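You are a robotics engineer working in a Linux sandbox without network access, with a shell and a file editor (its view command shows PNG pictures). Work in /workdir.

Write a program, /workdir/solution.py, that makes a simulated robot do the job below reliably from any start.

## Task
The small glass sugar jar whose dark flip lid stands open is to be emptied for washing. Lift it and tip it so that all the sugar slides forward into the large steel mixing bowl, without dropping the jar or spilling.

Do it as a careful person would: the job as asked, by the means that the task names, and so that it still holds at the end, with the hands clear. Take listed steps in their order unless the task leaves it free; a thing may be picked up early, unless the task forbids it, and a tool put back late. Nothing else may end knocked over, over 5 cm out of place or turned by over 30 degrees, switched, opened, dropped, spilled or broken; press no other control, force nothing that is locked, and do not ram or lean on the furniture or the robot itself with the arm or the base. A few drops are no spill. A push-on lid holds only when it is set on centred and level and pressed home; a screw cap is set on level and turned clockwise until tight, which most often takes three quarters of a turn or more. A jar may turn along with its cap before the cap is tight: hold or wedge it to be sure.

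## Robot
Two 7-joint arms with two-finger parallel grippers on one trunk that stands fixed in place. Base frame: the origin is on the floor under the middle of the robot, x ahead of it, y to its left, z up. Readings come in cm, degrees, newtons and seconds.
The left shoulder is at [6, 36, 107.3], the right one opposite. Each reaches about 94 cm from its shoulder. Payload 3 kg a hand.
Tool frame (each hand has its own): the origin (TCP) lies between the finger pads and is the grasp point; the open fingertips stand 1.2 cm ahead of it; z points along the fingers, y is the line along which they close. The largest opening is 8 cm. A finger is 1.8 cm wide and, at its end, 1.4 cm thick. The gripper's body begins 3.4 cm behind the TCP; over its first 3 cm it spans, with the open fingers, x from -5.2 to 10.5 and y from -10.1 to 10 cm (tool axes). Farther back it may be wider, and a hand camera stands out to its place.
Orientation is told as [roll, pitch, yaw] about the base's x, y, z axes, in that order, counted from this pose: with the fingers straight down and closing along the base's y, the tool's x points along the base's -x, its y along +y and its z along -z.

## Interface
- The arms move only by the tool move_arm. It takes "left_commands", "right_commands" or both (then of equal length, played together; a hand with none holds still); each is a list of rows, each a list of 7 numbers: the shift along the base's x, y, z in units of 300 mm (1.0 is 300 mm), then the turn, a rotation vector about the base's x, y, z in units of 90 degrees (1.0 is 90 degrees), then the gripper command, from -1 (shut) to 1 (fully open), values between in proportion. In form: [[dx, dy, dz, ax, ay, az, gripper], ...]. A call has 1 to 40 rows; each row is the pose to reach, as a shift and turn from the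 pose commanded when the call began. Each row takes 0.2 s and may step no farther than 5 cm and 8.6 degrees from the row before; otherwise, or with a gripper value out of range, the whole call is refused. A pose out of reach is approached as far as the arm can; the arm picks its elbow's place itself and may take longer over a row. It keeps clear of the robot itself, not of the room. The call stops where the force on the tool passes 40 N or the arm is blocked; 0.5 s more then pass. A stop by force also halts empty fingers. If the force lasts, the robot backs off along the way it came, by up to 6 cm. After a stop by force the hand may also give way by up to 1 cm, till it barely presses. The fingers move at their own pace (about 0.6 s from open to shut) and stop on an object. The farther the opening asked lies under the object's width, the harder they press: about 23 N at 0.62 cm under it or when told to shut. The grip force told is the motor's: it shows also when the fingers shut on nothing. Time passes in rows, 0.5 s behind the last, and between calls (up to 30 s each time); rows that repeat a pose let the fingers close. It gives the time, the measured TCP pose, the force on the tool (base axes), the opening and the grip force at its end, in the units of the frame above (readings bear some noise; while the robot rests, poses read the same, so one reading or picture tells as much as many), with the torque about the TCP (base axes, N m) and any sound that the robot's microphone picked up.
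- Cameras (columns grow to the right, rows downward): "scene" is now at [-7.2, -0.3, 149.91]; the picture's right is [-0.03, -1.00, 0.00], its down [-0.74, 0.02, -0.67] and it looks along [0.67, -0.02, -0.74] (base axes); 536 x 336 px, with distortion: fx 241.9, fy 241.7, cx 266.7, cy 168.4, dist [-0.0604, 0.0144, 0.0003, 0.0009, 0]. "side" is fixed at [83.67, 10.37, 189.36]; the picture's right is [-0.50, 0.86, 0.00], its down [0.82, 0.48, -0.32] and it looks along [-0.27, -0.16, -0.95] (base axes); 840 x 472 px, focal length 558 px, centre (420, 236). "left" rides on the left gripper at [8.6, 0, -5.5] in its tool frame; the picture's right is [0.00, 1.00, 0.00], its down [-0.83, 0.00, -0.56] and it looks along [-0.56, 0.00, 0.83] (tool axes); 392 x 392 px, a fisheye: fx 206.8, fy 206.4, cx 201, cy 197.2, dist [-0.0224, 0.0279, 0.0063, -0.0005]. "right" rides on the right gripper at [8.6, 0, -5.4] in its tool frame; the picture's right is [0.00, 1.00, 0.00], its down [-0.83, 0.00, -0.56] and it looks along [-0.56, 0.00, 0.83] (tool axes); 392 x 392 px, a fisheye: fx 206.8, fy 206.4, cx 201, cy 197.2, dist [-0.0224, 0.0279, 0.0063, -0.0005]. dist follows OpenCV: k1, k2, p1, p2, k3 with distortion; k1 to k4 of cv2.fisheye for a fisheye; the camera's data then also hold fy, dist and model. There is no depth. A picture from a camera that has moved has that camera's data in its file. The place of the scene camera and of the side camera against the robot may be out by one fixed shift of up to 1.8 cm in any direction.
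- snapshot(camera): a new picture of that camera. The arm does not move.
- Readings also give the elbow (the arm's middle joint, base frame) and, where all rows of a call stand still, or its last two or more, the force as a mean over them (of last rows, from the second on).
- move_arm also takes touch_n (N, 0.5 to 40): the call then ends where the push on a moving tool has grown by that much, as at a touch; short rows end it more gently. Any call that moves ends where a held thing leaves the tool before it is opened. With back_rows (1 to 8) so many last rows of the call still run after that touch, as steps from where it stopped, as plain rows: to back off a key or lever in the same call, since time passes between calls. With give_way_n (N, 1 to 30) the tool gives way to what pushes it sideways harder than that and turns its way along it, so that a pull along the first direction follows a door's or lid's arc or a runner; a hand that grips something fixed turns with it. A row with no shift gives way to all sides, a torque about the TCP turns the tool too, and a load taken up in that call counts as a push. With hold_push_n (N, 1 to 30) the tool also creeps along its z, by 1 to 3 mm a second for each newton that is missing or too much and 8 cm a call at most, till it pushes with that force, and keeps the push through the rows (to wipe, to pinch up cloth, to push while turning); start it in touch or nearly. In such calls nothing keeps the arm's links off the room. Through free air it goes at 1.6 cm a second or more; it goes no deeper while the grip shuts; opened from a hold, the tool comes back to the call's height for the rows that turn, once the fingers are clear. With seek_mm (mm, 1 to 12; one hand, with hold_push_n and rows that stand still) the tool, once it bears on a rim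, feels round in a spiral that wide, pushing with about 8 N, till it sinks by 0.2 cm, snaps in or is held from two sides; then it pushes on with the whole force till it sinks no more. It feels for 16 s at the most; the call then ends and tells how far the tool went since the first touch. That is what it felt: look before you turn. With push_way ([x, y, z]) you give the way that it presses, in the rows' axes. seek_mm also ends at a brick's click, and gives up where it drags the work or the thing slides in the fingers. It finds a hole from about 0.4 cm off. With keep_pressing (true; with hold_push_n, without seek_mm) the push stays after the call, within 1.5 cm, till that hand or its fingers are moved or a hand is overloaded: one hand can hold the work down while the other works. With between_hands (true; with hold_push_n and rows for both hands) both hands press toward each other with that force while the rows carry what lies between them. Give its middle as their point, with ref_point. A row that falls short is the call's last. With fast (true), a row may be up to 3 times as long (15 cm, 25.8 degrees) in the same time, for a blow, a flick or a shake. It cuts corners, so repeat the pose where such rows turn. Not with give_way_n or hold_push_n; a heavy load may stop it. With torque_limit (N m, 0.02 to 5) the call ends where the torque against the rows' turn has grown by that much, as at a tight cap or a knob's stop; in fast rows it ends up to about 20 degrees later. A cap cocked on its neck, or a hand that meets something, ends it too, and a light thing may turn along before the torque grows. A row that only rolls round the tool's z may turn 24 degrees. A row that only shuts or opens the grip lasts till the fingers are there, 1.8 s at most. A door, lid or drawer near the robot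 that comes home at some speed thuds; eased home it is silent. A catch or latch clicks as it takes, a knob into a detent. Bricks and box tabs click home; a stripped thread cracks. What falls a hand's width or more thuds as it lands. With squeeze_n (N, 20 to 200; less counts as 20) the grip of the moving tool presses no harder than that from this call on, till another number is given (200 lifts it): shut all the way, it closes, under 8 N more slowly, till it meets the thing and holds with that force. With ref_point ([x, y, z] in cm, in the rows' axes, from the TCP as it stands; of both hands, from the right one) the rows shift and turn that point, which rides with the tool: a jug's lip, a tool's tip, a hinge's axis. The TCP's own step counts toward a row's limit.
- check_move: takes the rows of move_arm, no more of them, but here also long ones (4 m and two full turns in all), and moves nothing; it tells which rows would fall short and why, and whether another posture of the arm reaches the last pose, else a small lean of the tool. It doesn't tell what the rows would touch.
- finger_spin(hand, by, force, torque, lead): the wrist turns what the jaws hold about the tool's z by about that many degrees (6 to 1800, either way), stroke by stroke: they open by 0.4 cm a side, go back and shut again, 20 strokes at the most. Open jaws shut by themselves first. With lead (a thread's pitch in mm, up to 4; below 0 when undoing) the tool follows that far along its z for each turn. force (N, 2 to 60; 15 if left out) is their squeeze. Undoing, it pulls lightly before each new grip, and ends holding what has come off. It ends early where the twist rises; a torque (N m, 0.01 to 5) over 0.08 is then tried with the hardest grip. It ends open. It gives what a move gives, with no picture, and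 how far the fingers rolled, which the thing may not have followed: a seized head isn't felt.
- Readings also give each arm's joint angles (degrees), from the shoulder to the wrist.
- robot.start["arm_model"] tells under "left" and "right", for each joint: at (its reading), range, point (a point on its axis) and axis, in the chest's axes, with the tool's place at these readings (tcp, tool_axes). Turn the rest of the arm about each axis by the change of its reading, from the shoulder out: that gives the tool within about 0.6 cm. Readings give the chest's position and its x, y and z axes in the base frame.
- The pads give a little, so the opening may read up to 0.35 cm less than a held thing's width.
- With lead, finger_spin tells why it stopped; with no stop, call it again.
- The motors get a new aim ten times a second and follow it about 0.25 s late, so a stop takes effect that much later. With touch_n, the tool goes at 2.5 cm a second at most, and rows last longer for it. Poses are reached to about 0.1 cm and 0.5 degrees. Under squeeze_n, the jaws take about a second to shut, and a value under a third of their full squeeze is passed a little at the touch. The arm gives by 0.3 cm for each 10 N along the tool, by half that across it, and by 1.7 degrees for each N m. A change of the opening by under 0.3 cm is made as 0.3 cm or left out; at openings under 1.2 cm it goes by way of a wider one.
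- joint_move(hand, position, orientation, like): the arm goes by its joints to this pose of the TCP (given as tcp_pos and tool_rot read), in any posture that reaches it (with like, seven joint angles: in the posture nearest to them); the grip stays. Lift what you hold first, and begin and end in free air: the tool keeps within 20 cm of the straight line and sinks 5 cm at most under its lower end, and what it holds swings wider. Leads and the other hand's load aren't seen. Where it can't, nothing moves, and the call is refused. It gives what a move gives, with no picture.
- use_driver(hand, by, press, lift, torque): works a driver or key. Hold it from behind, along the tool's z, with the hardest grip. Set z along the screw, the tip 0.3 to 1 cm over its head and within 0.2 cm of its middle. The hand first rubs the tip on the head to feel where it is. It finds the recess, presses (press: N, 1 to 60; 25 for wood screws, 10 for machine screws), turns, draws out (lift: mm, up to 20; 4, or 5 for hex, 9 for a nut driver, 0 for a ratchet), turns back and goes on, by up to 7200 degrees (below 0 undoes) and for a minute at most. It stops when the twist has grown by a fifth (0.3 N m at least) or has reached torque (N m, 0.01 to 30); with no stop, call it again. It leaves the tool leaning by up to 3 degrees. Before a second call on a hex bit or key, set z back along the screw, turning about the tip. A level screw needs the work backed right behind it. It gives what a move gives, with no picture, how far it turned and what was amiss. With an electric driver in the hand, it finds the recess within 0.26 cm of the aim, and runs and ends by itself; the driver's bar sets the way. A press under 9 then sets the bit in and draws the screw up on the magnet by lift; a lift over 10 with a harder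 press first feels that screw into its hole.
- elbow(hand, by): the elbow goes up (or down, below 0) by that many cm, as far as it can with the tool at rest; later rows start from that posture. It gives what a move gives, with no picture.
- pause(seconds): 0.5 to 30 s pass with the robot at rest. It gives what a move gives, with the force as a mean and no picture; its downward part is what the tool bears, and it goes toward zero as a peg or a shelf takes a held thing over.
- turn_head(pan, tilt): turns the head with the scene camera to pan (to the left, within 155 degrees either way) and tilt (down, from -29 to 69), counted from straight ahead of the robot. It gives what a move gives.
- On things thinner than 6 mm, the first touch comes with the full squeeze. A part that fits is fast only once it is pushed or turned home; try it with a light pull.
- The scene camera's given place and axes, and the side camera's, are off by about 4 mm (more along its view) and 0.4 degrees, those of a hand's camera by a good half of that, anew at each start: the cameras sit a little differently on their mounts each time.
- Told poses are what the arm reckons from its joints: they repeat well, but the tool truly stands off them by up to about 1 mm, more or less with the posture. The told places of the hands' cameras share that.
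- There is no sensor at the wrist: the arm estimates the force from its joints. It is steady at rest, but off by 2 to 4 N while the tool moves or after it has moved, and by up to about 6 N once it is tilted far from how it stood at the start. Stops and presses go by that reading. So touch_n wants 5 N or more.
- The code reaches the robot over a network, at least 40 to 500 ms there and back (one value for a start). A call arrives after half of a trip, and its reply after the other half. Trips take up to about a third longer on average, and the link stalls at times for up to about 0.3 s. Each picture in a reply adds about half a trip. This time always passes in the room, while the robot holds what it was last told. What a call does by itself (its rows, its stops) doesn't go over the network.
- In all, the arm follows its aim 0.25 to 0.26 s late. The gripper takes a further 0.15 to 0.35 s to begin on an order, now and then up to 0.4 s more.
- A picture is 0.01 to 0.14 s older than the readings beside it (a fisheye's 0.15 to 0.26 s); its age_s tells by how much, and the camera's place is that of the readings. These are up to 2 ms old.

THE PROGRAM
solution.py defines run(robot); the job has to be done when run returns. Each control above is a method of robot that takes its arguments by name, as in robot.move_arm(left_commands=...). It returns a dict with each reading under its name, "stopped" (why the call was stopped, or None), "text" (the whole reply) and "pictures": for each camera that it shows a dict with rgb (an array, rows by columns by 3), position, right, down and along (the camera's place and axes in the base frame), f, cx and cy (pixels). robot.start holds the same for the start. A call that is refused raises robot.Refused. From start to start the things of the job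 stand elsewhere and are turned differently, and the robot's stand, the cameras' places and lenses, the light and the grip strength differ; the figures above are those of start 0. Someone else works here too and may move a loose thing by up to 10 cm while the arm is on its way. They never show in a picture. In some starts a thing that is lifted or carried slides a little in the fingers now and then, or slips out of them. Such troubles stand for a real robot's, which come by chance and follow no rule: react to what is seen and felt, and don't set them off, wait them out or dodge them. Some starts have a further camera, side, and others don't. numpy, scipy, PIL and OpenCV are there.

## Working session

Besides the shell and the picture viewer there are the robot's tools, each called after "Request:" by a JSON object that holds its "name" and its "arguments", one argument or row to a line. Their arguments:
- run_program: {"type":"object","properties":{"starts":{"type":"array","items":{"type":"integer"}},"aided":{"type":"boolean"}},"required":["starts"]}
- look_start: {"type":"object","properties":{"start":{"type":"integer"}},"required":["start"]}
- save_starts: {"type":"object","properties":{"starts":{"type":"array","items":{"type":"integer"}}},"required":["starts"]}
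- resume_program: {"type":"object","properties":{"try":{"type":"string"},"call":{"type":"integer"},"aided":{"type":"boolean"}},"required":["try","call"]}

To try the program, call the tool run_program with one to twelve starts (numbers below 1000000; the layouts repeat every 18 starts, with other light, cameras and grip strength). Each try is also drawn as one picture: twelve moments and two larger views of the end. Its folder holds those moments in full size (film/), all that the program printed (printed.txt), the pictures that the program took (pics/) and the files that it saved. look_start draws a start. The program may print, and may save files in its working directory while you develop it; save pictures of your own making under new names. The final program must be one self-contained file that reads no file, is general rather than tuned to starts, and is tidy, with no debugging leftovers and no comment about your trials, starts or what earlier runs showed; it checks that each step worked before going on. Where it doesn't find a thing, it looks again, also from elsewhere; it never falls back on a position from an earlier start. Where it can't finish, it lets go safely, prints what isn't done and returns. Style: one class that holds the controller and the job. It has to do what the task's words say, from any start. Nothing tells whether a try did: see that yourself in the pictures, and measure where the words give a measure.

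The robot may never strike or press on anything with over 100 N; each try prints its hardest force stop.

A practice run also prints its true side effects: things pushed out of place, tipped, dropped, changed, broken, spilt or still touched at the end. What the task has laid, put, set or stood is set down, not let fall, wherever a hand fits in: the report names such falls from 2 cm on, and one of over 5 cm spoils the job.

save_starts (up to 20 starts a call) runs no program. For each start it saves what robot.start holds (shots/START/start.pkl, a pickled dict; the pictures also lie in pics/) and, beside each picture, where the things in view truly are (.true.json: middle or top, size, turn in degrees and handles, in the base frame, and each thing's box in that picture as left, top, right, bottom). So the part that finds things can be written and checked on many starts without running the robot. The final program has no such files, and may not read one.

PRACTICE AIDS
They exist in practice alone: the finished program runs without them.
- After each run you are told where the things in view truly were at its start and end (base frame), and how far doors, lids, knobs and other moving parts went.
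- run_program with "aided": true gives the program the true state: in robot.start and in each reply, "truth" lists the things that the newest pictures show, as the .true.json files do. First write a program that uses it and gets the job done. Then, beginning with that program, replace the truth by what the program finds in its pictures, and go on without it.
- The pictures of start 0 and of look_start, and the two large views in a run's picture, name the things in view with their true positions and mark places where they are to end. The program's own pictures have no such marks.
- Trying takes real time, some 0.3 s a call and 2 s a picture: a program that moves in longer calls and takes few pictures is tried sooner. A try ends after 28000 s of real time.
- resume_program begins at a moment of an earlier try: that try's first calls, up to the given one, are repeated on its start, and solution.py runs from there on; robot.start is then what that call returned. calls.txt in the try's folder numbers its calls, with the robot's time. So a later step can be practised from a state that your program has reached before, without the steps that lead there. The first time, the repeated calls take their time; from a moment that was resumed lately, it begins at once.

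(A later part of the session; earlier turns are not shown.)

View /tmp/z_scene.png

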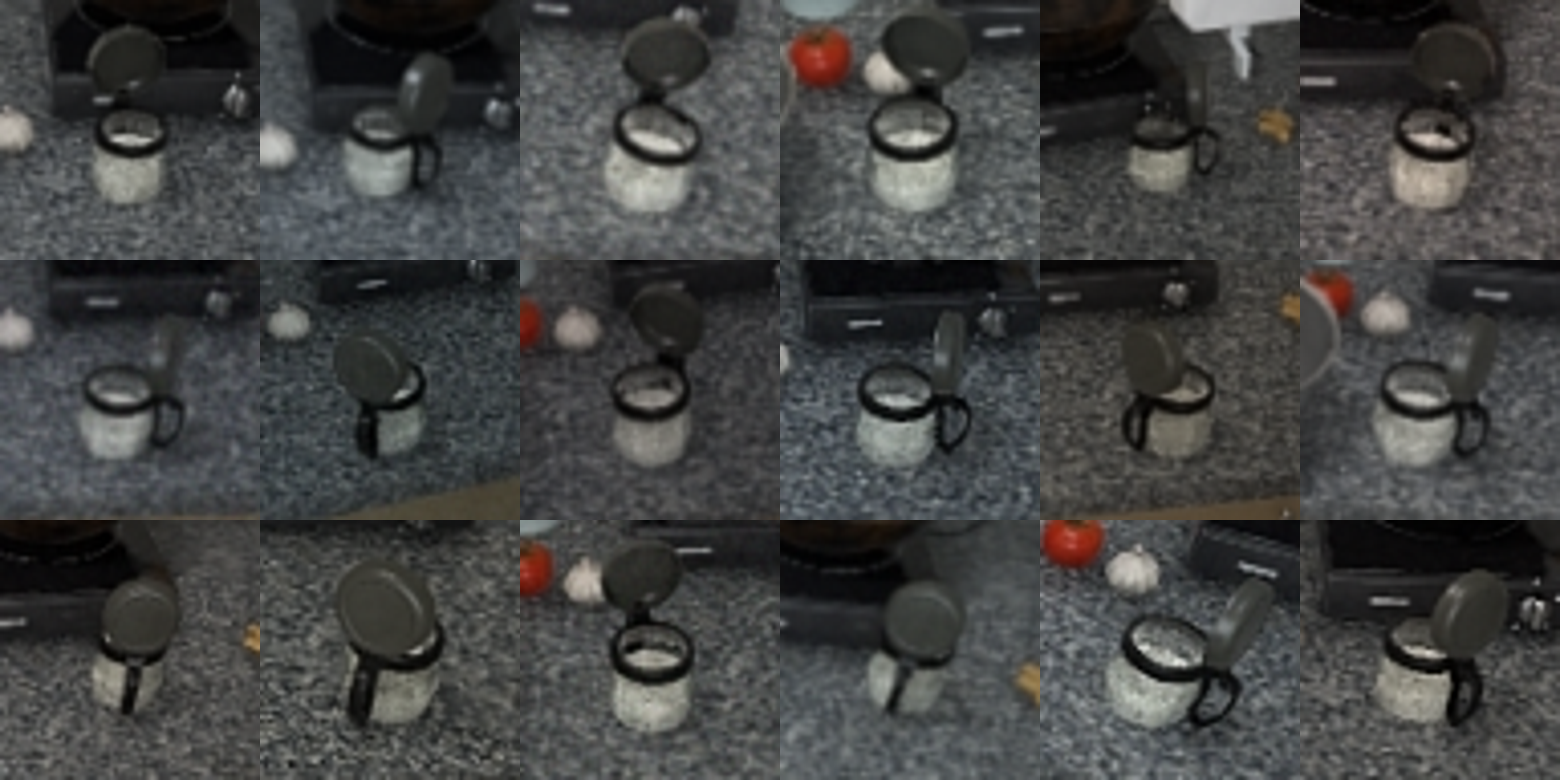

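View /tmp/z_side.png

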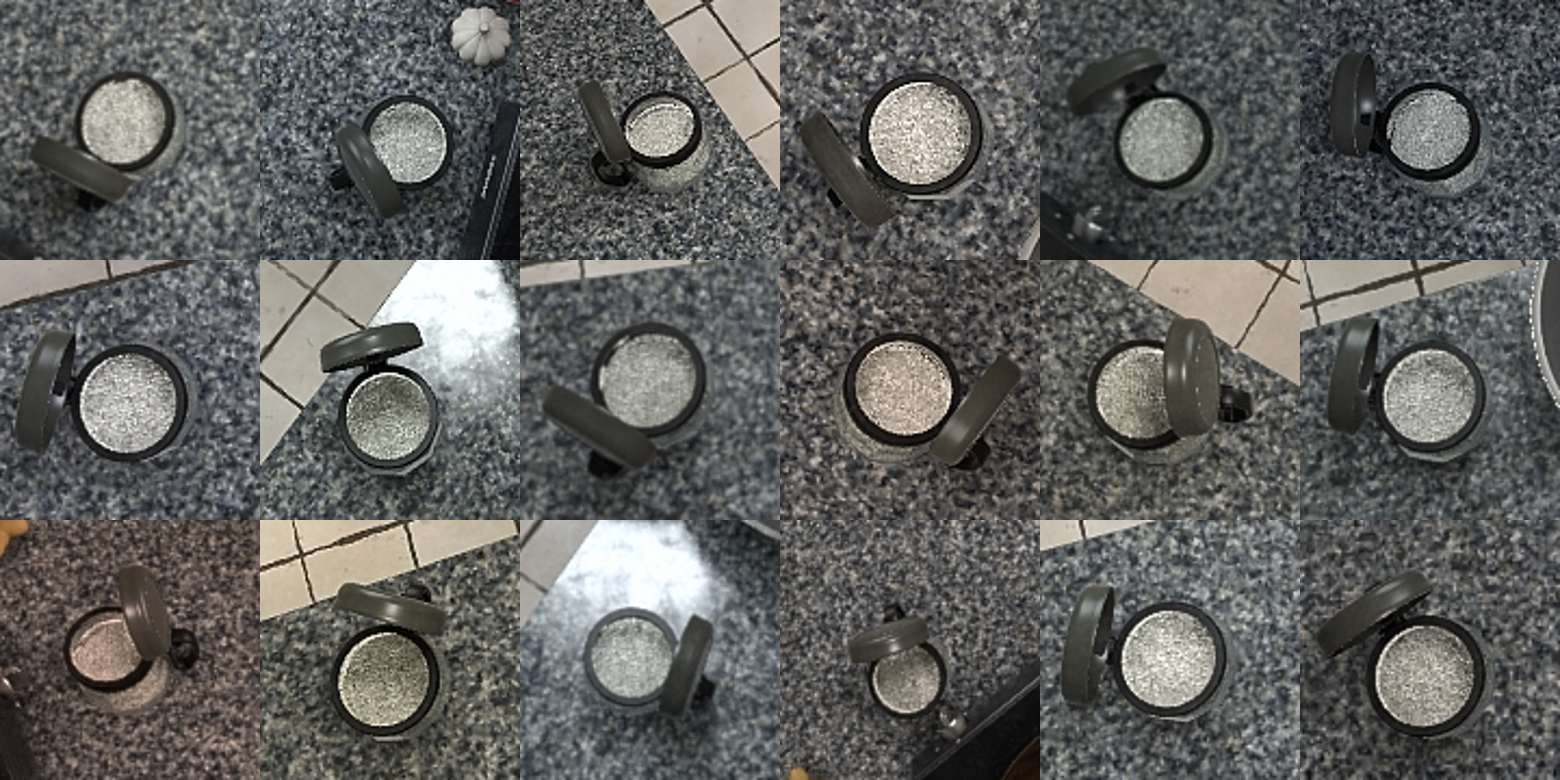

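View /tmp/z_right.png

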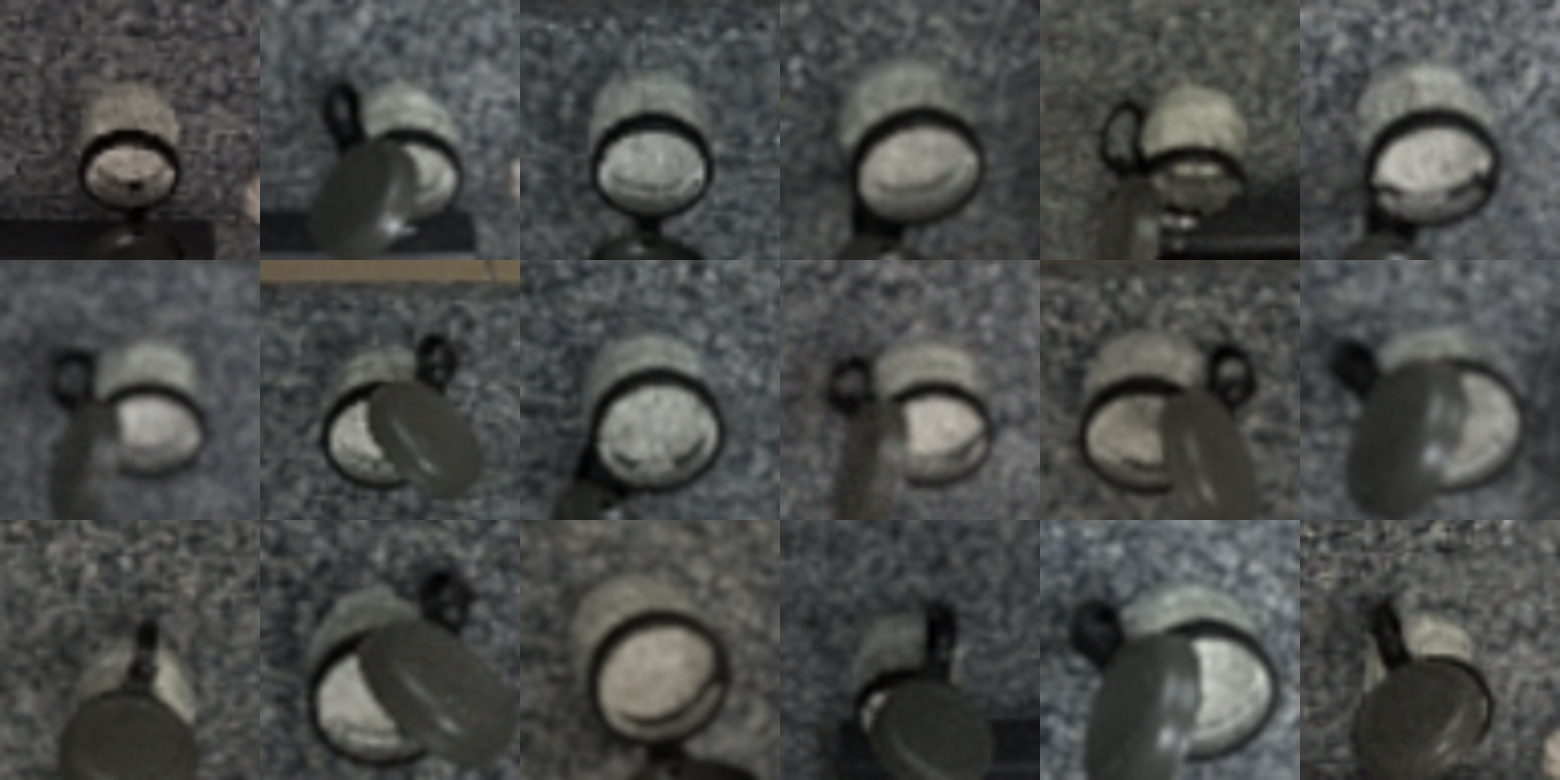

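```bash
mkdir -p /workdir/dev; cd /workdir/dev; cat > lib.py <<'E'
import numpy as np, cv2, time, pickle
from scipy.spatial.transform import Rotation as Rot
R0=np.diag([-1.,1,-1]); UP=np.array([0,0,1.])
def rv(v): return Rot.from_rotvec(np.radians(v)).as_matrix()
def rpy2R(r): return Rot.from_euler('xyz',r,degrees=True).as_matrix()@R0
def R2rpy(R): return Rot.from_matrix(R@R0.T).as_euler('xyz',degrees=True)
def hd(a): a=np.radians(a); return np.array([np.cos(a),np.sin(a),0.])
def tool(heading,pitch,camup=True):
    z=hd(heading)*np.cos(np.radians(pitch))-UP*np.sin(np.radians(pitch))
    y=hd(heading+(-90 if camup else 90))
    return np.column_stack([np.cross(y,z),y,z])
class Arm:
    def __init__(s,start,hand):
        m=start['arm_model'][hand]; c=np.array(start['chest position']); A=np.array(start['chest axes']).T
        s.at=np.array(m['at']); s.ax=np.array(m['axis'])@A.T; s.ax/=np.linalg.norm(s.ax,axis=1)[:,None]
        s.pt=np.array(m['point'])@A.T+c; s.rng=np.array(m['range']); s.tcp=A@np.array(m['tcp'])+c
        s.R=Rot.from_matrix(A@np.array(m['tool_axes']).T).as_matrix()
        s.K=[np.array([[0,-a[2],a[1]],[a[2],0,-a[0]],[-a[1],a[0],0]]) for a in s.ax]; s.K2=[k@k for k in s.K]
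    def fk(s,q):
        R=np.eye(3); t=np.zeros(3); P=[];Ax=[]
        d=np.radians(np.asarray(q)-s.at)
        for i in range(7):
            P.append(R@s.pt[i]+t); Ax.append(R@s.ax[i])
            Ri=np.eye(3)+np.sin(d[i])*s.K[i]+(1-np.cos(d[i]))*s.K2[i]
            t=t+R@(s.pt[i]-Ri@s.pt[i]); R=R@Ri
        return R@s.tcp+t,R@s.R,np.array(P),np.array(Ax)
    def ik(s,p,R,q0,it=60,margin=3):
        q=np.array(q0,float)
        for k in range(it):
            pp,RR,P,Ax=s.fk(q)
            e=np.r_[p-pp,20*cv2.Rodrigues(R@RR.T)[0].ravel()]
            n=np.linalg.norm(e)
            if n<0.02: break
            J=np.vstack([np.cross(Ax,pp-P).T,20*Ax.T])
            if n>10: e=e*10/n
            for _ in range(3):
                dq=np.degrees(J.T@np.linalg.solve(J@J.T+4*np.eye(6),e))
                bad=((q+dq<s.rng[:,0]+margin)&(dq<0))|((q+dq>s.rng[:,1]-margin)&(dq>0))
                if not bad.any(): break
                J[:,bad]=0
            q=np.clip(q+dq,s.rng[:,0]+margin,s.rng[:,1]-margin)
        return q,n
def project(cam,P):
    P=np.asarray(P,float); d=P-np.asarray(cam['position'])
    x=d@np.asarray(cam['right']); y=d@np.asarray(cam['down']); z=d@np.asarray(cam['along'])
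    k=cam.get('dist'); 
    if cam.get('model')=='fisheye':
        r=np.hypot(x,y)+1e-9; th=np.arctan2(r,z); t2=th*th
        sc=th*(1+t2*(k[0]+t2*(k[1]+t2*(k[2]+t2*k[3]))))/r; u,v=x*sc,y*sc
    else:
        u,v=x/z,y/z
        if k is not None:
            r2=u*u+v*v; g=1+r2*(k[0]+r2*(k[1]+r2*k[4]))
            u,v=u*g+2*k[2]*u*v+k[3]*(r2+2*u*u),v*g+k[2]*(r2+2*v*v)+2*k[3]*u*v
    return np.stack([cam['cx']+cam['f']*u,cam['cy']+cam.get('fy',cam['f'])*v],-1)
class Bot:
    def __init__(s,robot):
        s.r=robot; s.last=robot.start; s.arm={h:Arm(robot.start,h) for h in('left','right')}; s.g={'left':1.,'right':1.}
    def pose(s,h): return np.array(s.last[h+'_tcp_pos']),rpy2R(s.last[h+'_tool_rot'])
    def call(s,name,**k):
        s.last2=getattr(s.r,name)(**k)
        if 'right_tcp_pos' in s.last2: s.last=s.last2
        return s.last2
    def show(s,h,tag=''):
        L=s.last; print(tag,'t',L['t'],L[h+'_tcp_pos'],L[h+'_tool_rot'],'F',L[h+'_wrist_force'],'T',L[h+'_torque'],'open',L[h+'_opening'],L[h+'_finger_force'],'q',L[h+'_joint angles'],L['stopped'])
    def path(s,h,poses,g=None,**k):
        if g is not None: s.g[h]=g
        for i in range(0,len(poses),40):
            p0,Ra=s.pose(h)
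            rows=[[*((p-p0)/30),*(Rot.from_matrix(R@Ra.T).as_rotvec(degrees=True)/90),s.g[h]] for p,R in poses[i:i+40]]
            s.call('move_arm',**{h+'_commands':[[float(x) for x in r] for r in rows]},**k)
            if s.last['stopped']: break
        return s.last
    def go(s,h,p,R=None,g=None,step=3.,ang=6.,hold=0,**k):
        p0,Ra=s.pose(h); R=Ra if R is None else R; p=np.asarray(p,float)
        w=Rot.from_matrix(R@Ra.T).as_rotvec(degrees=True)
        n=int(max(1,np.ceil(np.linalg.norm(p-p0)/step),np.ceil(np.linalg.norm(w)/ang)))
        ps=[(p0+(p-p0)*i/n,rv(w*i/n)@Ra) for i in range(1,n+1)]
        return s.path(h,ps+[ps[-1]]*hold,g,**k)
    def jm(s,h,p,R,like=None):
        k={} if like is None else {'like':[float(x) for x in like]}
        return s.call('joint_move',hand=h,position=[float(x) for x in p],orientation=[float(x) for x in R2rpy(R)],**k)
def jar_truth(rep):
    for t in rep['truth']:
        if t['name']=='glass sugar jar':
            c=np.array(t['centre'])-1.65*hd(t['yaw']); c[2]=80
            return c,t['yaw']
def bowl_truth(rep):
    for t in rep['truth']:
        if 'bowl' in t['name']: return np.array(t['centre'])
E
cat > k1.py <<'E'
from lib import *
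st=pickle.load(open('../shots/0/start.pkl','rb'))
np.set_printoptions(precision=1,suppress=True,linewidth=150)
for h in ['left','right']:
    a=Arm(st,h); p,R,P,Ax=a.fk([0,0,0,0,0,0,0]); print(h,p,'\n',R,'\n',np.c_[P,Ax])
a=Arm(st,'right')
for yaw in [-90,-113,-133,-146,180,158,142,119]:
  for c in [(66,-22),(75,-10),(78,-28),(90,-33)]:
    p=np.array([*c,86])+7*hd(yaw); R=tool(yaw+180,15)
    out=[]
    for q0 in [[0,30,0,100,0,150,-160],[0,30,0,100,90,120,-160],[0,30,0,100,-90,120,-100],[0,30,0,100,-90,120,90],[0,30,0,100,90,120,90]]:
        q,n=a.ik(p,R,q0,200); out.append((n,q))
    print(yaw,c,[ (q) for n,q in out if n<.1][:3])
E
python3 k1.py
```

```text
left [ -2.8  36.  198. ] 
 [[ 1.  0. -0.]
 [-0.  1. -0.]
 [ 0.  0.  1.]] 
 [[  6.   36.  107.3   0.    0.   -1. ]
 [  6.   36.  107.3   0.    1.    0. ]
 [  6.   36.  138.9  -0.   -0.   -1. ]
 [ 14.3  36.  138.9   0.    1.    0. ]
 [  6.   36.  177.3  -0.    0.   -1. ]
 [  6.   36.  177.3   0.    1.    0. ]
 [ -2.8  36.  188.    0.    0.   -1. ]]
right [ -2.8 -36.  198. ] 
 [[ 1.  0. -0.]
 [-0.  1. -0.]
 [ 0.  0.  1.]] 
 [[  6.  -36.  107.3   0.    0.    1. ]
 [  6.  -36.  107.3  -0.    1.    0. ]
 [  6.  -36.  138.9  -0.    0.    1. ]
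 [ 14.3 -36.  138.9  -0.    1.    0. ]
 [  6.  -36.  177.3  -0.    0.    1. ]
 [  6.  -36.  177.3  -0.    1.    0. ]
 [ -2.8 -36.  188.   -0.   -0.    1. ]]
-90 (66, -22) [array([ 29. ,  57.5, -50.1, 102.4, 101.1, 113.2,  33. ]), array([ 37.3,  68.2, -62.3, 103.2, 113.3, 123.9,  36. ]), array([-45. ,  50.9,  39.3, 105. ,  48.2,  64.8,  43.6])]
-90 (75, -10) [array([ 24.8,  59.9, -34.7,  83. , 103.8,  96.8,  45.2]), array([ 18.4,  56.8, -25.1,  82.8,  96.8,  91.5,  44.5]), array([-34.5,  67.6,  49.7,  86.1,  37.3,  54.2,  57.6])]
-90 (78, -28) [array([  5.9,  71.1, -38.5,  62.8, 101.2, 109.6,  48.9]), array([  9. ,  73.7, -45.2,  63.1, 107.6, 112.8,  49.6]), array([-40.6,  73.6,  44.8,  66.3,  29. ,  75.7,  61.6])]
-90 (90, -33) []
-113 (66, -22) [array([ 21.3,  35.7, -32.1, 124.3, 106.3,  85.2,  28.6]), array([ 56.2,  70.4, -68.8, 128. , 138. , 118. ,  45.6]), array([  1.1,  31.4, -10.8, 123.8,  99.2,  75.1,  26.7])]
-113 (75, -10) [array([ 12.7,  40.9,  -8.8, 106.2, 108.9,  66.3,  34.6]), array([ 31.3,  45.3, -30.3, 107.2, 118.3,  77. ,  38.6]), array([  9.7,  40.7,  -5.4, 106. , 107.6,  64.8,  34.1])]
-113 (78, -28) [array([ 14.9,  52.7, -34.9,  96.9, 108.4,  90.6,  41.5]), array([ 28.1,  63.2, -53. ,  98.2, 122.8, 102.6,  46.2]), array([ -2.7,  46.8, -12.6,  96.3,  95.3,  78.4,  39.4])]
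-113 (90, -33) [array([ -9.7,  71.6, -10.9,  51.9,  91.2,  79.3,  58.9]), array([  7.1,  80.7, -49.3,  53.4, 126.8,  94.2,  62.9]), array([ -8.5,  71.9, -13.5,  51.8,  93.5,  80.4,  59. ])]
-133 (66, -22) [array([ 13.7,  24.9, -16.7, 136.8, 126.1,  68.3,  20.3]), array([ -78.2,   95.4,   65.7,  115.5, -160. ,   -6.9, -127.8]), array([  4.9,  24.2,  -8.1, 136.4, 124.7,  65.5,  18.6])]
-133 (75, -10) [array([  4.6,  34.7,   7. , 115.8, 133.5,  49.9,  18.7]), array([ 14.4,  34.4,  -3.2, 116.4, 135.3,  53.4,  22.2])]
-133 (78, -28) [array([ 13.4,  39.6, -23.6, 113.5, 121.3,  70.2,  33.9]), array([ -58. ,   90.5,   64.1,   80.1, -157. ,  -26.2, -117.8]), array([  1.5,  37.4, -10.6, 112.8, 116.7,  64.2,  31. ])]
-133 (90, -33) [array([ -8.1,  54.2,  -3.2,  81.7, 105.2,  58.2,  45.1]), array([ -1.5,  54.8, -12.3,  82. , 110.6,  62.5,  46.3])]
-146 (66, -22) [array([  4.4,  21.1,  -2.1, 141.3, 144.4,  60.7,  11.1]), array([  8.6,  21.2,  -6. , 141.5, 144.7,  61.5,  12.2])]
-146 (75, -10) [array([ -3.3,  34.4,  19.2, 118.2, 155.1,  44.4,   1.8]), array([ 18.9,  32.4,  -3. , 119.4, 156.7,  49. ,  12.7])]
-146 (78, -28) [array([  7.2,  33.7, -11.3, 119.2, 135.2,  57.7,  24.6]), array([  5. ,  33.5,  -9.1, 119. , 134.6,  57. ,  23.9])]
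-146 (90, -33) [array([-11.6,  49.2,   6.5,  89.6, 118.9,  44.4,  33.6]), array([ -39.6,   94.9,   64.1,   45.7, -156.4,  -29. , -108.1]), array([  2.4,  49.4, -11.2,  90.9, 126.1,  52.2,  38.7])]
180 (66, -22) [array([   2.9,   20.7,   16. ,  143.7, -158.5,   61.4,  -11.6]), array([  43. ,   21.7,  -21.2,  142.5, -155.7,   56.3,    0.1])]
180 (75, -10) [array([  44.4,   35. ,  -16.9,  116.7, -141.9,   45.3,  -10.1]), array([   8.6,   35. ,   19.7,  119.1, -147.1,   55.9,  -25. ]), array([  35.5,   33.7,   -7.7,  117.4, -143. ,   48.1,  -14. ])]
180 (78, -28) []
180 (90, -33) []
158 (66, -22) [array([  20.6,   24.6,    9.4,  135.8, -123.1,   66.4,  -19.4]), array([  96. ,   78.5,  -51.9,  131.6,   70.1,  -25. , -148.9]), array([  10.7,   25.6,   19.2,  136.2, -124.8,   69.6,  -21.3])]
158 (75, -10) [array([  49.7,   40.6,  -16.5,  107.8, -104.4,   52.3,  -29.1]), array([  16.9,   41.1,   20.6,  109.4, -118. ,   69.5,  -35.2]), array([  25.9,   39.6,   10.5,  108.8, -114.1,   64.8,  -33.2])]
158 (78, -28) [array([  34.6,   35.4,  -18.8,  117. , -128.3,   47.1,  -15.6]), array([  74. ,   80.5,  -55.3,  118.1,   48.5,  -27.9, -139.5]), array([   2.8,   34.2,   14.4,  119.1, -134.7,   59.1,  -26. ])]
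158 (90, -33) [array([  39.9,   57.5,  -41. ,   88.3, -122.8,   23.8,   -9.9]), array([  50.2,   82.6,  -50.3,   87.9,   57.9,  -25.2, -163.3]), array([  -2.3,   47.6,   12.5,   93.9, -137.9,   47.2,  -33.8])]
142 (66, -22) [array([ 34.6,  29.9,   0.2, 125.7, -99.5,  69.3, -25. ]), array([  15. ,   31.6,   20.6,  126.1, -105.1,   78. ,  -26.7]), array([  19.9,   30.8,   15.5,  126. , -103.7,   75.8,  -26.2])]
142 (75, -10) [array([ 51.9,  47.9, -15.9,  95.5, -81.7,  62.3, -40.2]), array([ 92.5,  84.7, -69.6, 101.2,  -8. ,  29.6, -73.7]), array([  22.2,   48.9,   21.2,   95.6, -102.1,   81.1,  -40.7])]
142 (78, -28) [array([  39.6,   40.5,  -20. ,  109.3, -101. ,   52.1,  -28.8]), array([   7.9,   39.4,   15.6,  110.6, -113.9,   68.8,  -33.6]), array([  15.5,   38.5,    7.1,  110.2, -110.8,   64.9,  -32.1])]
142 (90, -33) [array([ 39.9,  59.8, -38. ,  84.5, -86.2,  33.1, -38.4]), array([ 62.9,  95.3, -74.8,  91.7,   7.3,   7.4, -89.3]), array([   3.3,   52.5,   12.9,   86.2, -116.7,   59. ,  -43.8])]
119 (66, -22) [array([ 46. ,  41.1,  -9.6, 106. , -69.9,  77.7, -34.7]), array([ 19.7,  43. ,  20.9, 105.2, -84.4,  92.5, -32. ]), array([ 18. ,  43.5,  22.9, 105.2, -85.4,  93.6, -31.9])]
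119 (75, -10) [array([ 52.6,  66.3, -19. ,  63.3, -54.7,  83.1, -54.2]), array([ 30.8,  66.7,  19.6,  61.7, -86.4,  99.1, -49.8]), array([ 28.5,  67.6,  23.9,  61.6, -90. , 101.1, -49.8])]
119 (78, -28) [array([ 43.3,  52.5, -21.9,  89.6, -67.5,  66.2, -44.8]), array([ 13.9,  51.6,  16.7,  88.7, -92. ,  85.6, -41.9]), array([ 13.8,  51.6,  16.8,  88.7, -92.1,  85.7, -41.9])]
119 (90, -33) [array([ 34. ,  72. , -29.7,  57.9, -56. ,  61.3, -61. ]), array([ 11.3,  69.3,  14.2,  56.5, -95.4,  78.9, -57.3]), array([ 11.3,  69.3,  14.2,  56.5, -95.4,  78.9, -57.3])]
```

```bash
cd /workdir/dev; cat > e1.py <<'E'
def campose(target,heading,elev,dist,camup=False):
    R=tool(heading,elev+(-34 if camup else 34),camup)
    al=R@np.array([-.56,0,.83]); c=np.asarray(target)-al*dist
    return c-R@np.array([8.6,0,-5.4]),R
def run(robot):
    b=Bot(robot); c,yaw=jar_truth(robot.start); print(c,yaw,robot.start['truth'])
    T=c+[0,0,7]+2*hd(yaw)
    for hh,el,d in [(-23,50,30),(-23,30,21),(-23,60,25),(-23,88,27),(20,35,22),(67,35,23),(67,60,27)]:
        p,R=campose(T,hh,el,d)
        r=b.go('right',p,R,hold=1); b.show('right'); print(list(r['pictures']), r['text'][-300:])
        r=b.call('snapshot',camera='right'); print(r.keys())
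E
cat lib.py e1.py > ../solution.py
```

```text
(no output)
```

Request:
{"name": "run_program", "arguments": {
  "starts": [16],
  "aided": true
}}

```text
start 16: the program ran to its end; ended at 16 s after 14 calls; force stops 0; side effects: none; picture: runs/002_start16/film.png
truly, at the start (base frame, cm): glass sugar jar middle [69.5, -8.9, 84.5], turned -113.0 degrees; steel mixing bowl middle [68.4, 29.7, 86.2], turned -90.0 degrees; sugar jar lid middle [68.0, -12.2, 92.9], turned to 85.0 degrees (shut 0.0, open 85.0)
truly, at the end (base frame, cm): glass sugar jar middle [69.5, -8.9, 84.5], turned -113.0 degrees; steel mixing bowl middle [68.4, 29.7, 86.2], turned -90.0 degrees; sugar jar lid middle [68.0, -12.2, 92.9], turned to 85.0 degrees (shut 0.0, open 85.0); garlic bulb middle [88.5, -3.5, 82.6], turned -70.0 degrees; induction plate heat dial middle [91.4, -31.0, 83.7], turned to 210.0 degrees (shut 210.0, open 0.0); tomato middle [90.2, 3.8, 82.6]; tomato middle [90.6, 13.7, 82.6]
truly, parts that move: sugar jar lid turns from 0 (shut) to 85 (open) degrees: 85 at the start, 85 to 85 on the way, 85 at the end; induction plate heat dial turns from 210 (shut) to 0 (open) degrees: 210 at the start, 210 to 210 on the way, 210 at the end; kitchen scale tare button slides from 0 (shut) to 2 (open) mm: -0 at the start, -0 to -0 on the way, -0 at the end
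 q [15.6, 23.3, 10.9, 93.1, -1.5, 66.7, 49.4] None
[] 
right_joint angles: [15.6, 23.3, 10.9, 93.1, -1.5, 66.7, 49.4]
right_elbow: [24.82, -29.1, 133.09]
right joints allow a turn about the tool's z of: [70.0, -280.0]
chest position: [-0.0, -0.0, 107.32]
chest axes: [[1.0, 0.0, 0.0001], [0.0, 1.0, 0.0], [-0.0001, 0.0, 1.0]]
head pan, tilt: [24.4, 49.8]
dict_keys(['stopped', 'text', 'taken', 'truth', 'pictures'])
 t 7.9 [71.55, -10.07, 104.66] [-0.1, 27.8, -23.1] F [-0.8, -1.1, -1.2] T [0.1, -0.06, -0.17] open 8.0 0.0 q [11.8, 59.0, 12.9, 30.0, 8.3, 112.1, 45.3] None
[] as far as the arm can: row 5 (row 5: the arm is stretched; short by 1.2 cm and 4.0 degrees)
right joints allow a turn about the tool's z of: [70.0, -260.0]
chest position: [-0.01, 0.02, 107.32]
chest axes: [[1.0, 0.0, 0.0001], [0.0, 1.0, -0.0001], [-0.0001, 0.0001, 1.0]]
head pan, tilt: [24.4, 49.8]
dict_keys(['stopped', 'text', 'taken', 'truth', 'pictures'])
 t 11.2 [61.74, -12.02, 97.64] [0.1, -20.9, 20.1] F [-1.4, 0.2, -1.1] T [0.04, -0.18, -0.06] open 8.0 0.1 q [9.0, 9.9, 14.0, 128.6, -8.7, 21.0, 9.8] None
[] orce: 0.1
right_joint angles: [9.0, 9.9, 14.0, 128.6, -8.7, 21.0, 9.8]
right_elbow: [18.9, -31.91, 137.0]
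right joints allow a turn about the tool's z of: [120.0, -250.0]
chest position: [-0.0, 0.01, 107.32]
chest axes: [[1.0, 0.0, 0.0], [0.0, 1.0, 0.0], [0.0, 0.0, 1.0]]
head pan, tilt: [24.4, 49.8]
dict_keys(['stopped', 'text', 'taken', 'truth', 'pictures'])
 t 13.7 [65.9, -17.43, 98.17] [-0.2, -20.9, 67.0] F [1.4, -1.3, -0.8] T [0.09, 0.07, 0.07] open 8.0 0.0 q [-12.3, 15.9, 28.1, 118.2, 15.6, 35.8, -64.6] None
[] : 0.0
right_joint angles: [-12.3, 15.9, 28.1, 118.2, 15.6, 35.8, -64.6]
right_elbow: [22.1, -35.5, 135.7]
right joints allow a turn about the tool's z of: [190.0, -190.0]
chest position: [-0.0, 0.01, 107.32]
chest axes: [[1.0, 0.0, 0.0], [0.0, 1.0, 0.0], [0.0, 0.0, 1.0]]
head pan, tilt: [24.4, 49.8]
dict_keys(['stopped', 'text', 'taken', 'truth', 'pictures'])
 t 15.6 [67.28, -14.17, 104.48] [0.2, 3.9, 66.6] F [-1.7, -1.7, -1.7] T [0.19, -0.17, 0.01] open 8.0 0.1 q [2.0, 22.0, 21.5, 93.6, -11.2, 69.1, -40.0] None
[] ght_joint angles: [2.0, 22.0, 21.5, 93.6, -11.2, 69.1, -40.0]
right_elbow: [24.79, -32.28, 133.69]
right joints allow a turn about the tool's z of: [160.0, -190.0]
chest position: [-0.0, 0.02, 107.32]
chest axes: [[1.0, 0.0001, 0.0], [-0.0001, 1.0, 0.0], [0.0, 0.0, 1.0]]
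head pan, tilt: [24.4, 49.8]
dict_keys(['stopped', 'text', 'taken', 'truth', 'pictures'])
```

```bash
cd /workdir; ls runs/002_start16 runs/002_start16/pics; cat runs/002_start16/calls.txt | cut -c1-150; cat > dev/mont.py <<'E'
import sys
from PIL import Image
def mont(fs,out,cols=4,size=392,crop=None):
    ims=[Image.open(f).convert('RGB') for f in fs]
    if crop: ims=[i.crop(crop) for i in ims]
    w=size; h=int(size*ims[0].height/ims[0].width)
    W=Image.new('RGB',(cols*w,((len(ims)+cols-1)//cols)*h))
    for i,im in enumerate(ims): W.paste(im.resize((w,h),Image.BICUBIC),((i%cols)*w,(i//cols)*h))
    W.save(out)
if __name__=='__main__':
    crop=eval(sys.argv[4])
    mont(sys.argv[5:],sys.argv[1],int(sys.argv[2]),int(sys.argv[3]),crop)
E
python3 dev/mont.py /tmp/m.png 4 440 "(91,87,311,307)" runs/002_start16/pics/00[1-9]*right.png runs/002_start16/pics/01*right.png
```

```text
runs/002_start16:
calls.txt
film
film.png
pics
printed.txt
solution.py

runs/002_start16/pics:
000_left.json
000_left.png
000_right.json
000_right.png
000_scene.json
000_scene.png
000_side.json
000_side.png
002_right.json
002_right.png
004_right.json
004_right.png
007_right.json
007_right.png
009_right.json
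009_right.png
012_right.json
012_right.png
014_right.json
014_right.png
016_right.json
016_right.png
1 2.2 s move_arm
2 2.3 s snapshot
3 3.9 s move_arm
4 4.0 s snapshot
5 6.0 s move_arm
6 6.1 s snapshot
7 7.9 s move_arm
8 8.0 s snapshot
9 11.2 s move_arm
10 11.3 s snapshot
11 13.7 s move_arm
12 13.8 s snapshot
13 15.6 s move_arm
14 15.7 s snapshot
```

View /tmp/m.png

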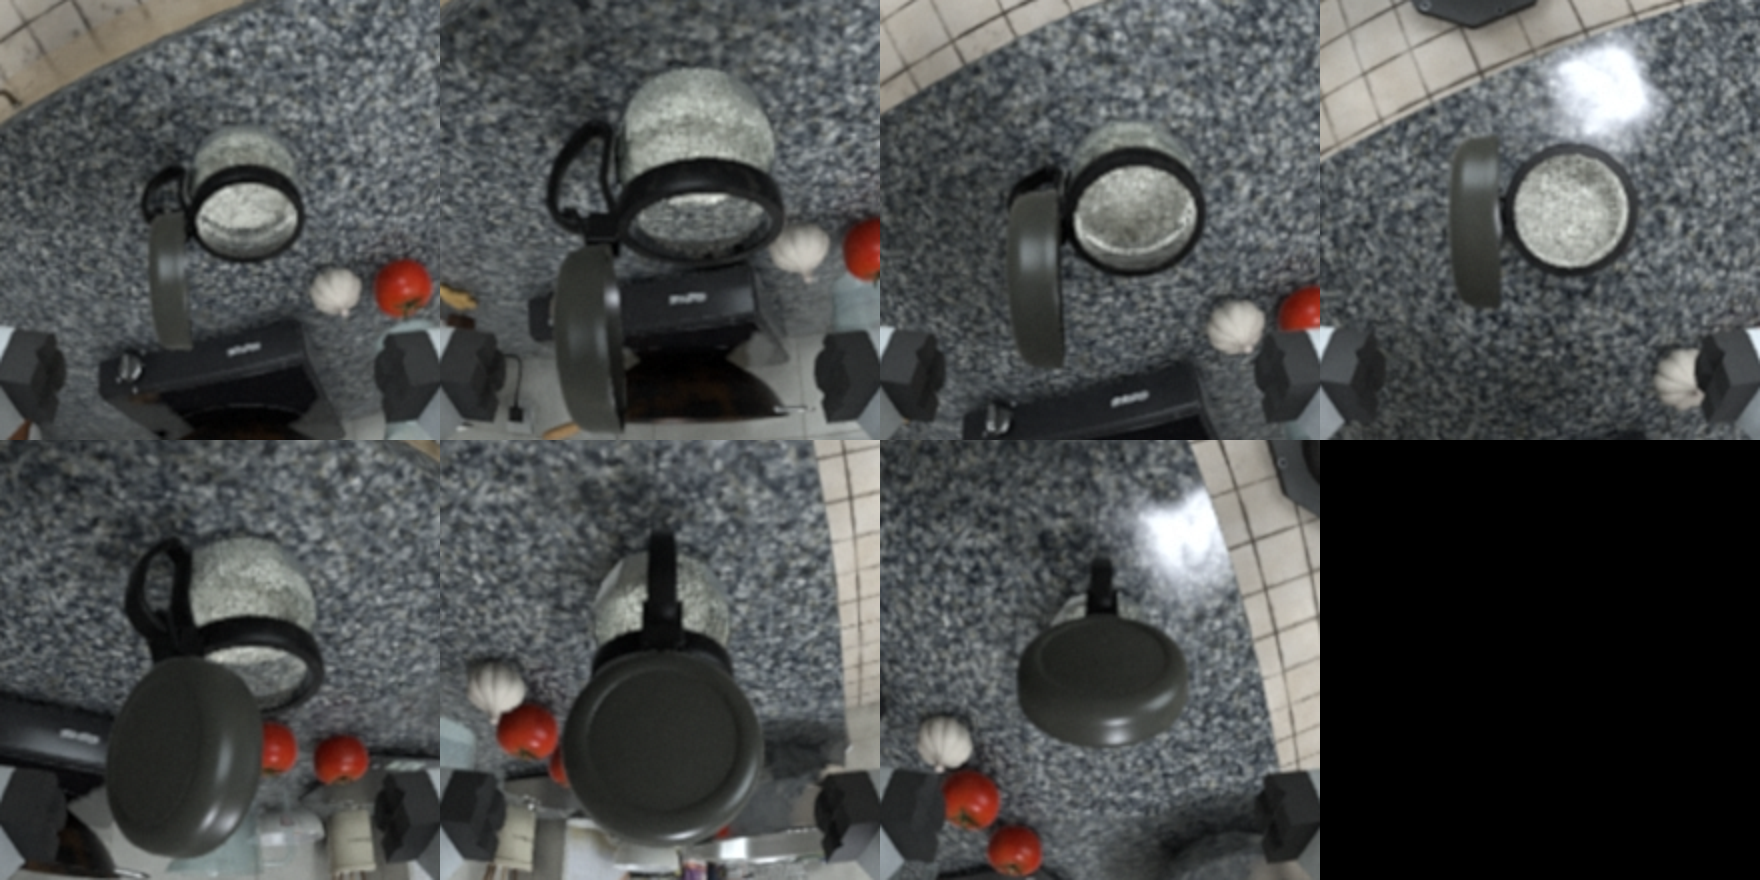

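```bash
cd /workdir; cat runs/002_start16/printed.txt | grep -E "^ t|^\[6" | cut -c1-250
```

```text
 t 2.2 [59.97, -5.18, 105.54] [0.0, -5.9, -23.0] F [-0.8, 0.4, -2.7] T [0.06, -0.22, -0.03] open 8.0 0.1 q [22.2, 11.6, 9.3, 106.9, -7.8, 58.4, 58.1] None
 t 3.9 [61.86, -6.11, 96.42] [0.1, -26.1, -22.9] F [-1.0, -0.4, -1.3] T [0.15, -0.06, 0.04] open 8.0 0.2 q [28.6, 16.6, 2.4, 117.4, -38.3, 36.1, 83.2] None
 t 6.0 [65.37, -7.59, 102.65] [-0.1, 3.9, -23.0] F [-1.6, -0.3, -0.8] T [0.14, -0.22, -0.09] open 8.0 0.0 q [15.6, 23.3, 10.9, 93.1, -1.5, 66.7, 49.4] None
 t 7.9 [71.55, -10.07, 104.66] [-0.1, 27.8, -23.1] F [-0.8, -1.1, -1.2] T [0.1, -0.06, -0.17] open 8.0 0.0 q [11.8, 59.0, 12.9, 30.0, 8.3, 112.1, 45.3] None
 t 11.2 [61.74, -12.02, 97.64] [0.1, -20.9, 20.1] F [-1.4, 0.2, -1.1] T [0.04, -0.18, -0.06] open 8.0 0.1 q [9.0, 9.9, 14.0, 128.6, -8.7, 21.0, 9.8] None
 t 13.7 [65.9, -17.43, 98.17] [-0.2, -20.9, 67.0] F [1.4, -1.3, -0.8] T [0.09, 0.07, 0.07] open 8.0 0.0 q [-12.3, 15.9, 28.1, 118.2, 15.6, 35.8, -64.6] None
 t 15.6 [67.28, -14.17, 104.48] [0.2, 3.9, 66.6] F [-1.7, -1.7, -1.7] T [0.19, -0.17, 0.01] open 8.0 0.1 q [2.0, 22.0, 21.5, 93.6, -11.2, 69.1, -40.0] None
```

```bash
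cd /workdir/dev; cat > rect.py <<'E'
from lib import *
import json
from PIL import Image
def load(f):
    c=json.load(open(f+'.json')); c['rgb']=np.array(Image.open(f+'.png').convert('RGB')); return c
def rect(cam,o,u,v,ur,vr,res=30,gain=2.0):
    U=np.arange(ur[0],ur[1],1/res); V=np.arange(vr[1],vr[0],-1/res)
    P=o+U[None,:,None]*u+V[:,None,None]*v
    px=project(cam,P).astype('f')
    im=cv2.remap(cam['rgb'],px[...,0],px[...,1],cv2.INTER_CUBIC)
    im=(255*(im/255.)**(1/gain)).astype('uint8')
    for a in range(int(np.ceil(ur[0])),int(ur[1])+1):
        for b in range(int(np.ceil(vr[0])),int(vr[1])+1):
            cv2.circle(im,(int((a-ur[0])*res),int((vr[1]-b)*res)),2 if (a%5==0 and b%5==0) else 1,(255,0,0) if (a%5==0 or b%5==0) else (255,255,0),-1)
    return im
if __name__=='__main__':
    d='../runs/002_start16/pics/'
    c=np.array([69.5,-8.9,80])-1.65*hd(-113); u=hd(-113); v=hd(-23)
    a=rect(load(d+'004_right'),c,u,UP,(-6,10),(-1,19),36)
    b=rect(load(d+'009_right'),c+[0,0,9],u,v,(-6,10),(-10,10),36)
    e=rect(load(d+'014_right'),c+u*7.3,v,UP,(-6,6),(-1,19),36)
    Image.fromarray(np.hstack([a,b,e])).save('/tmp/m.png')
E
python3 rect.py
```

```text
(no output)
```

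View /tmp/m.png

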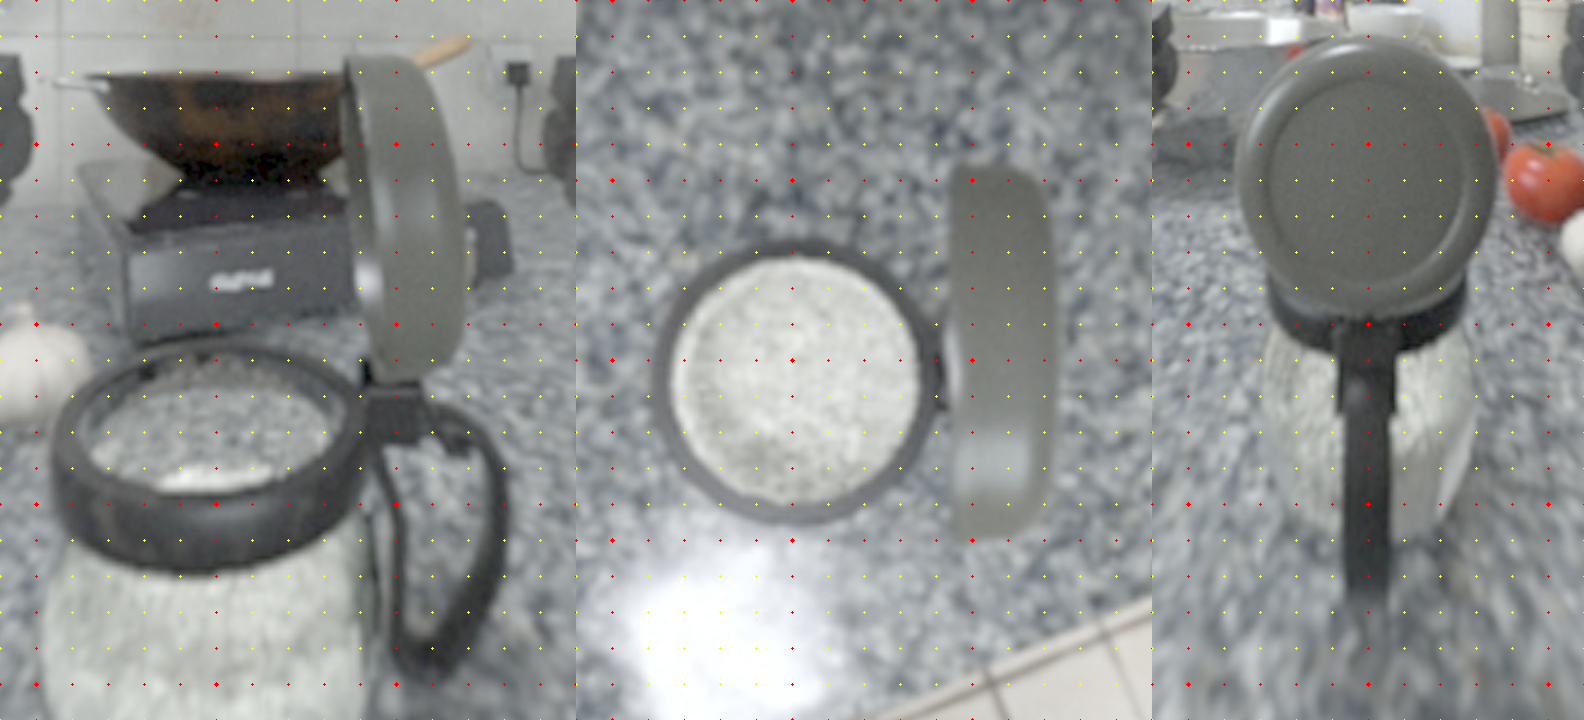

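```bash
cd /workdir/dev; cat > e2.py <<'E'
def campose(target,heading,elev,dist,camup=False):
    R=tool(heading,elev+(-34 if camup else 34),camup)
    al=R@np.array([-.56,0,.83]); c=np.asarray(target)-al*dist
    return c-R@np.array([8.6,0,-5.4]),R
def tr(b):
    r=b.call('snapshot',camera='left'); print('   ',[(t['name'][:9],t.get('centre'),t.get('yaw'),t.get('tilt'),t.get('now')) for t in r['truth'] if 'jar' in t['name']], r['text'][-200:] if 'sound' in r['text'] else '')
def run(robot):
    b=Bot(robot); c,yaw=jar_truth(robot.start); B=bowl_truth(robot.start); print(c,yaw,B)
    p,R=campose(B+[0,0,9],-50,45,42)
    b.go('left',p,R); b.show('left')
    AL=15; R=tool(yaw+180,AL); G=c+6.7*hd(yaw)+[0,0,5.6]
    pre=G+6*hd(yaw)+[0,0,8]
    q,n=b.arm['right'].ik(pre,R,[10,35,-15,115,120,65,25],200); print(q,n)
    b.jm('right',pre,R,q); b.show('right'); print(b.last['text'])
    b.go('right',G+4*hd(yaw),R,g=0.0); b.show('right'); b.call('snapshot',camera='right')
    b.go('right',G,R,step=1.5); b.show('right'); b.call('snapshot',camera='right')
    b.go('right',G,R,g=-1,hold=4); b.show('right','closed'); b.call('snapshot',camera='right'); print(b.last['text'])
    b.go('right',G+[0,0,3],R,step=1,hold=2); b.show('right','lift'); b.call('snapshot',camera='right'); tr(b)
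    b.go('right',G+[0,0,16],R,step=2,hold=2); b.show('right','lift'); tr(b)
    sh=np.array([6,-36,0]); a=np.degrees(np.arctan2(B[1]+36,B[0]-6)); phi=35
    h=a+90; fh=h-phi
    Rj=rv(UP*(fh-yaw-180))@R
    lip_rel=(c+[0,0,9]+4*hd(yaw+180+phi))-G; lip_t=R.T@lip_rel
    L=np.array([B[0],B[1],0])-3*hd(a)-3*hd(h)
    def pose(th):
        Rt=rv(hd(h+90)*th)@Rj
        z=np.interp(th,[0,50,90,130],[104,100,96,95])
        return L+[0,0,z]-Rt@lip_t,Rt
    b.go('right',*pose(0),step=2,ang=4); b.show('right','over'); tr(b)
    th=0
    for t2 in [30,45,60,70,80,90,100,115,130]:
        b.path('right',[pose(t) for t in np.arange(th+2.5,t2+.1,2.5)]+[pose(t2)]*4); th=t2; b.show('right',str(th)); tr(b)
        if 'far as' in b.last['text']: print(b.last['text'])
    b.call('snapshot',camera='right')
    b.path('right',[pose(t) for t in np.arange(125,-1,-5)]); b.show('right'); tr(b)
    b.go('right',G+[0,0,16],R); b.go('right',G+[0,0,1],R); b.go('right',G-[0,0,1],R,touch_n=6,step=.4); b.show('right','down')
    b.go('right',b.pose('right')[0],g=0,hold=3); b.go('right',G+5*hd(yaw)); b.go('right',G+8*hd(yaw)+[0,0,20]); b.show('right'); tr(b)
E
cat lib.py e2.py > ../solution.py
```

```text
(no output)
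```

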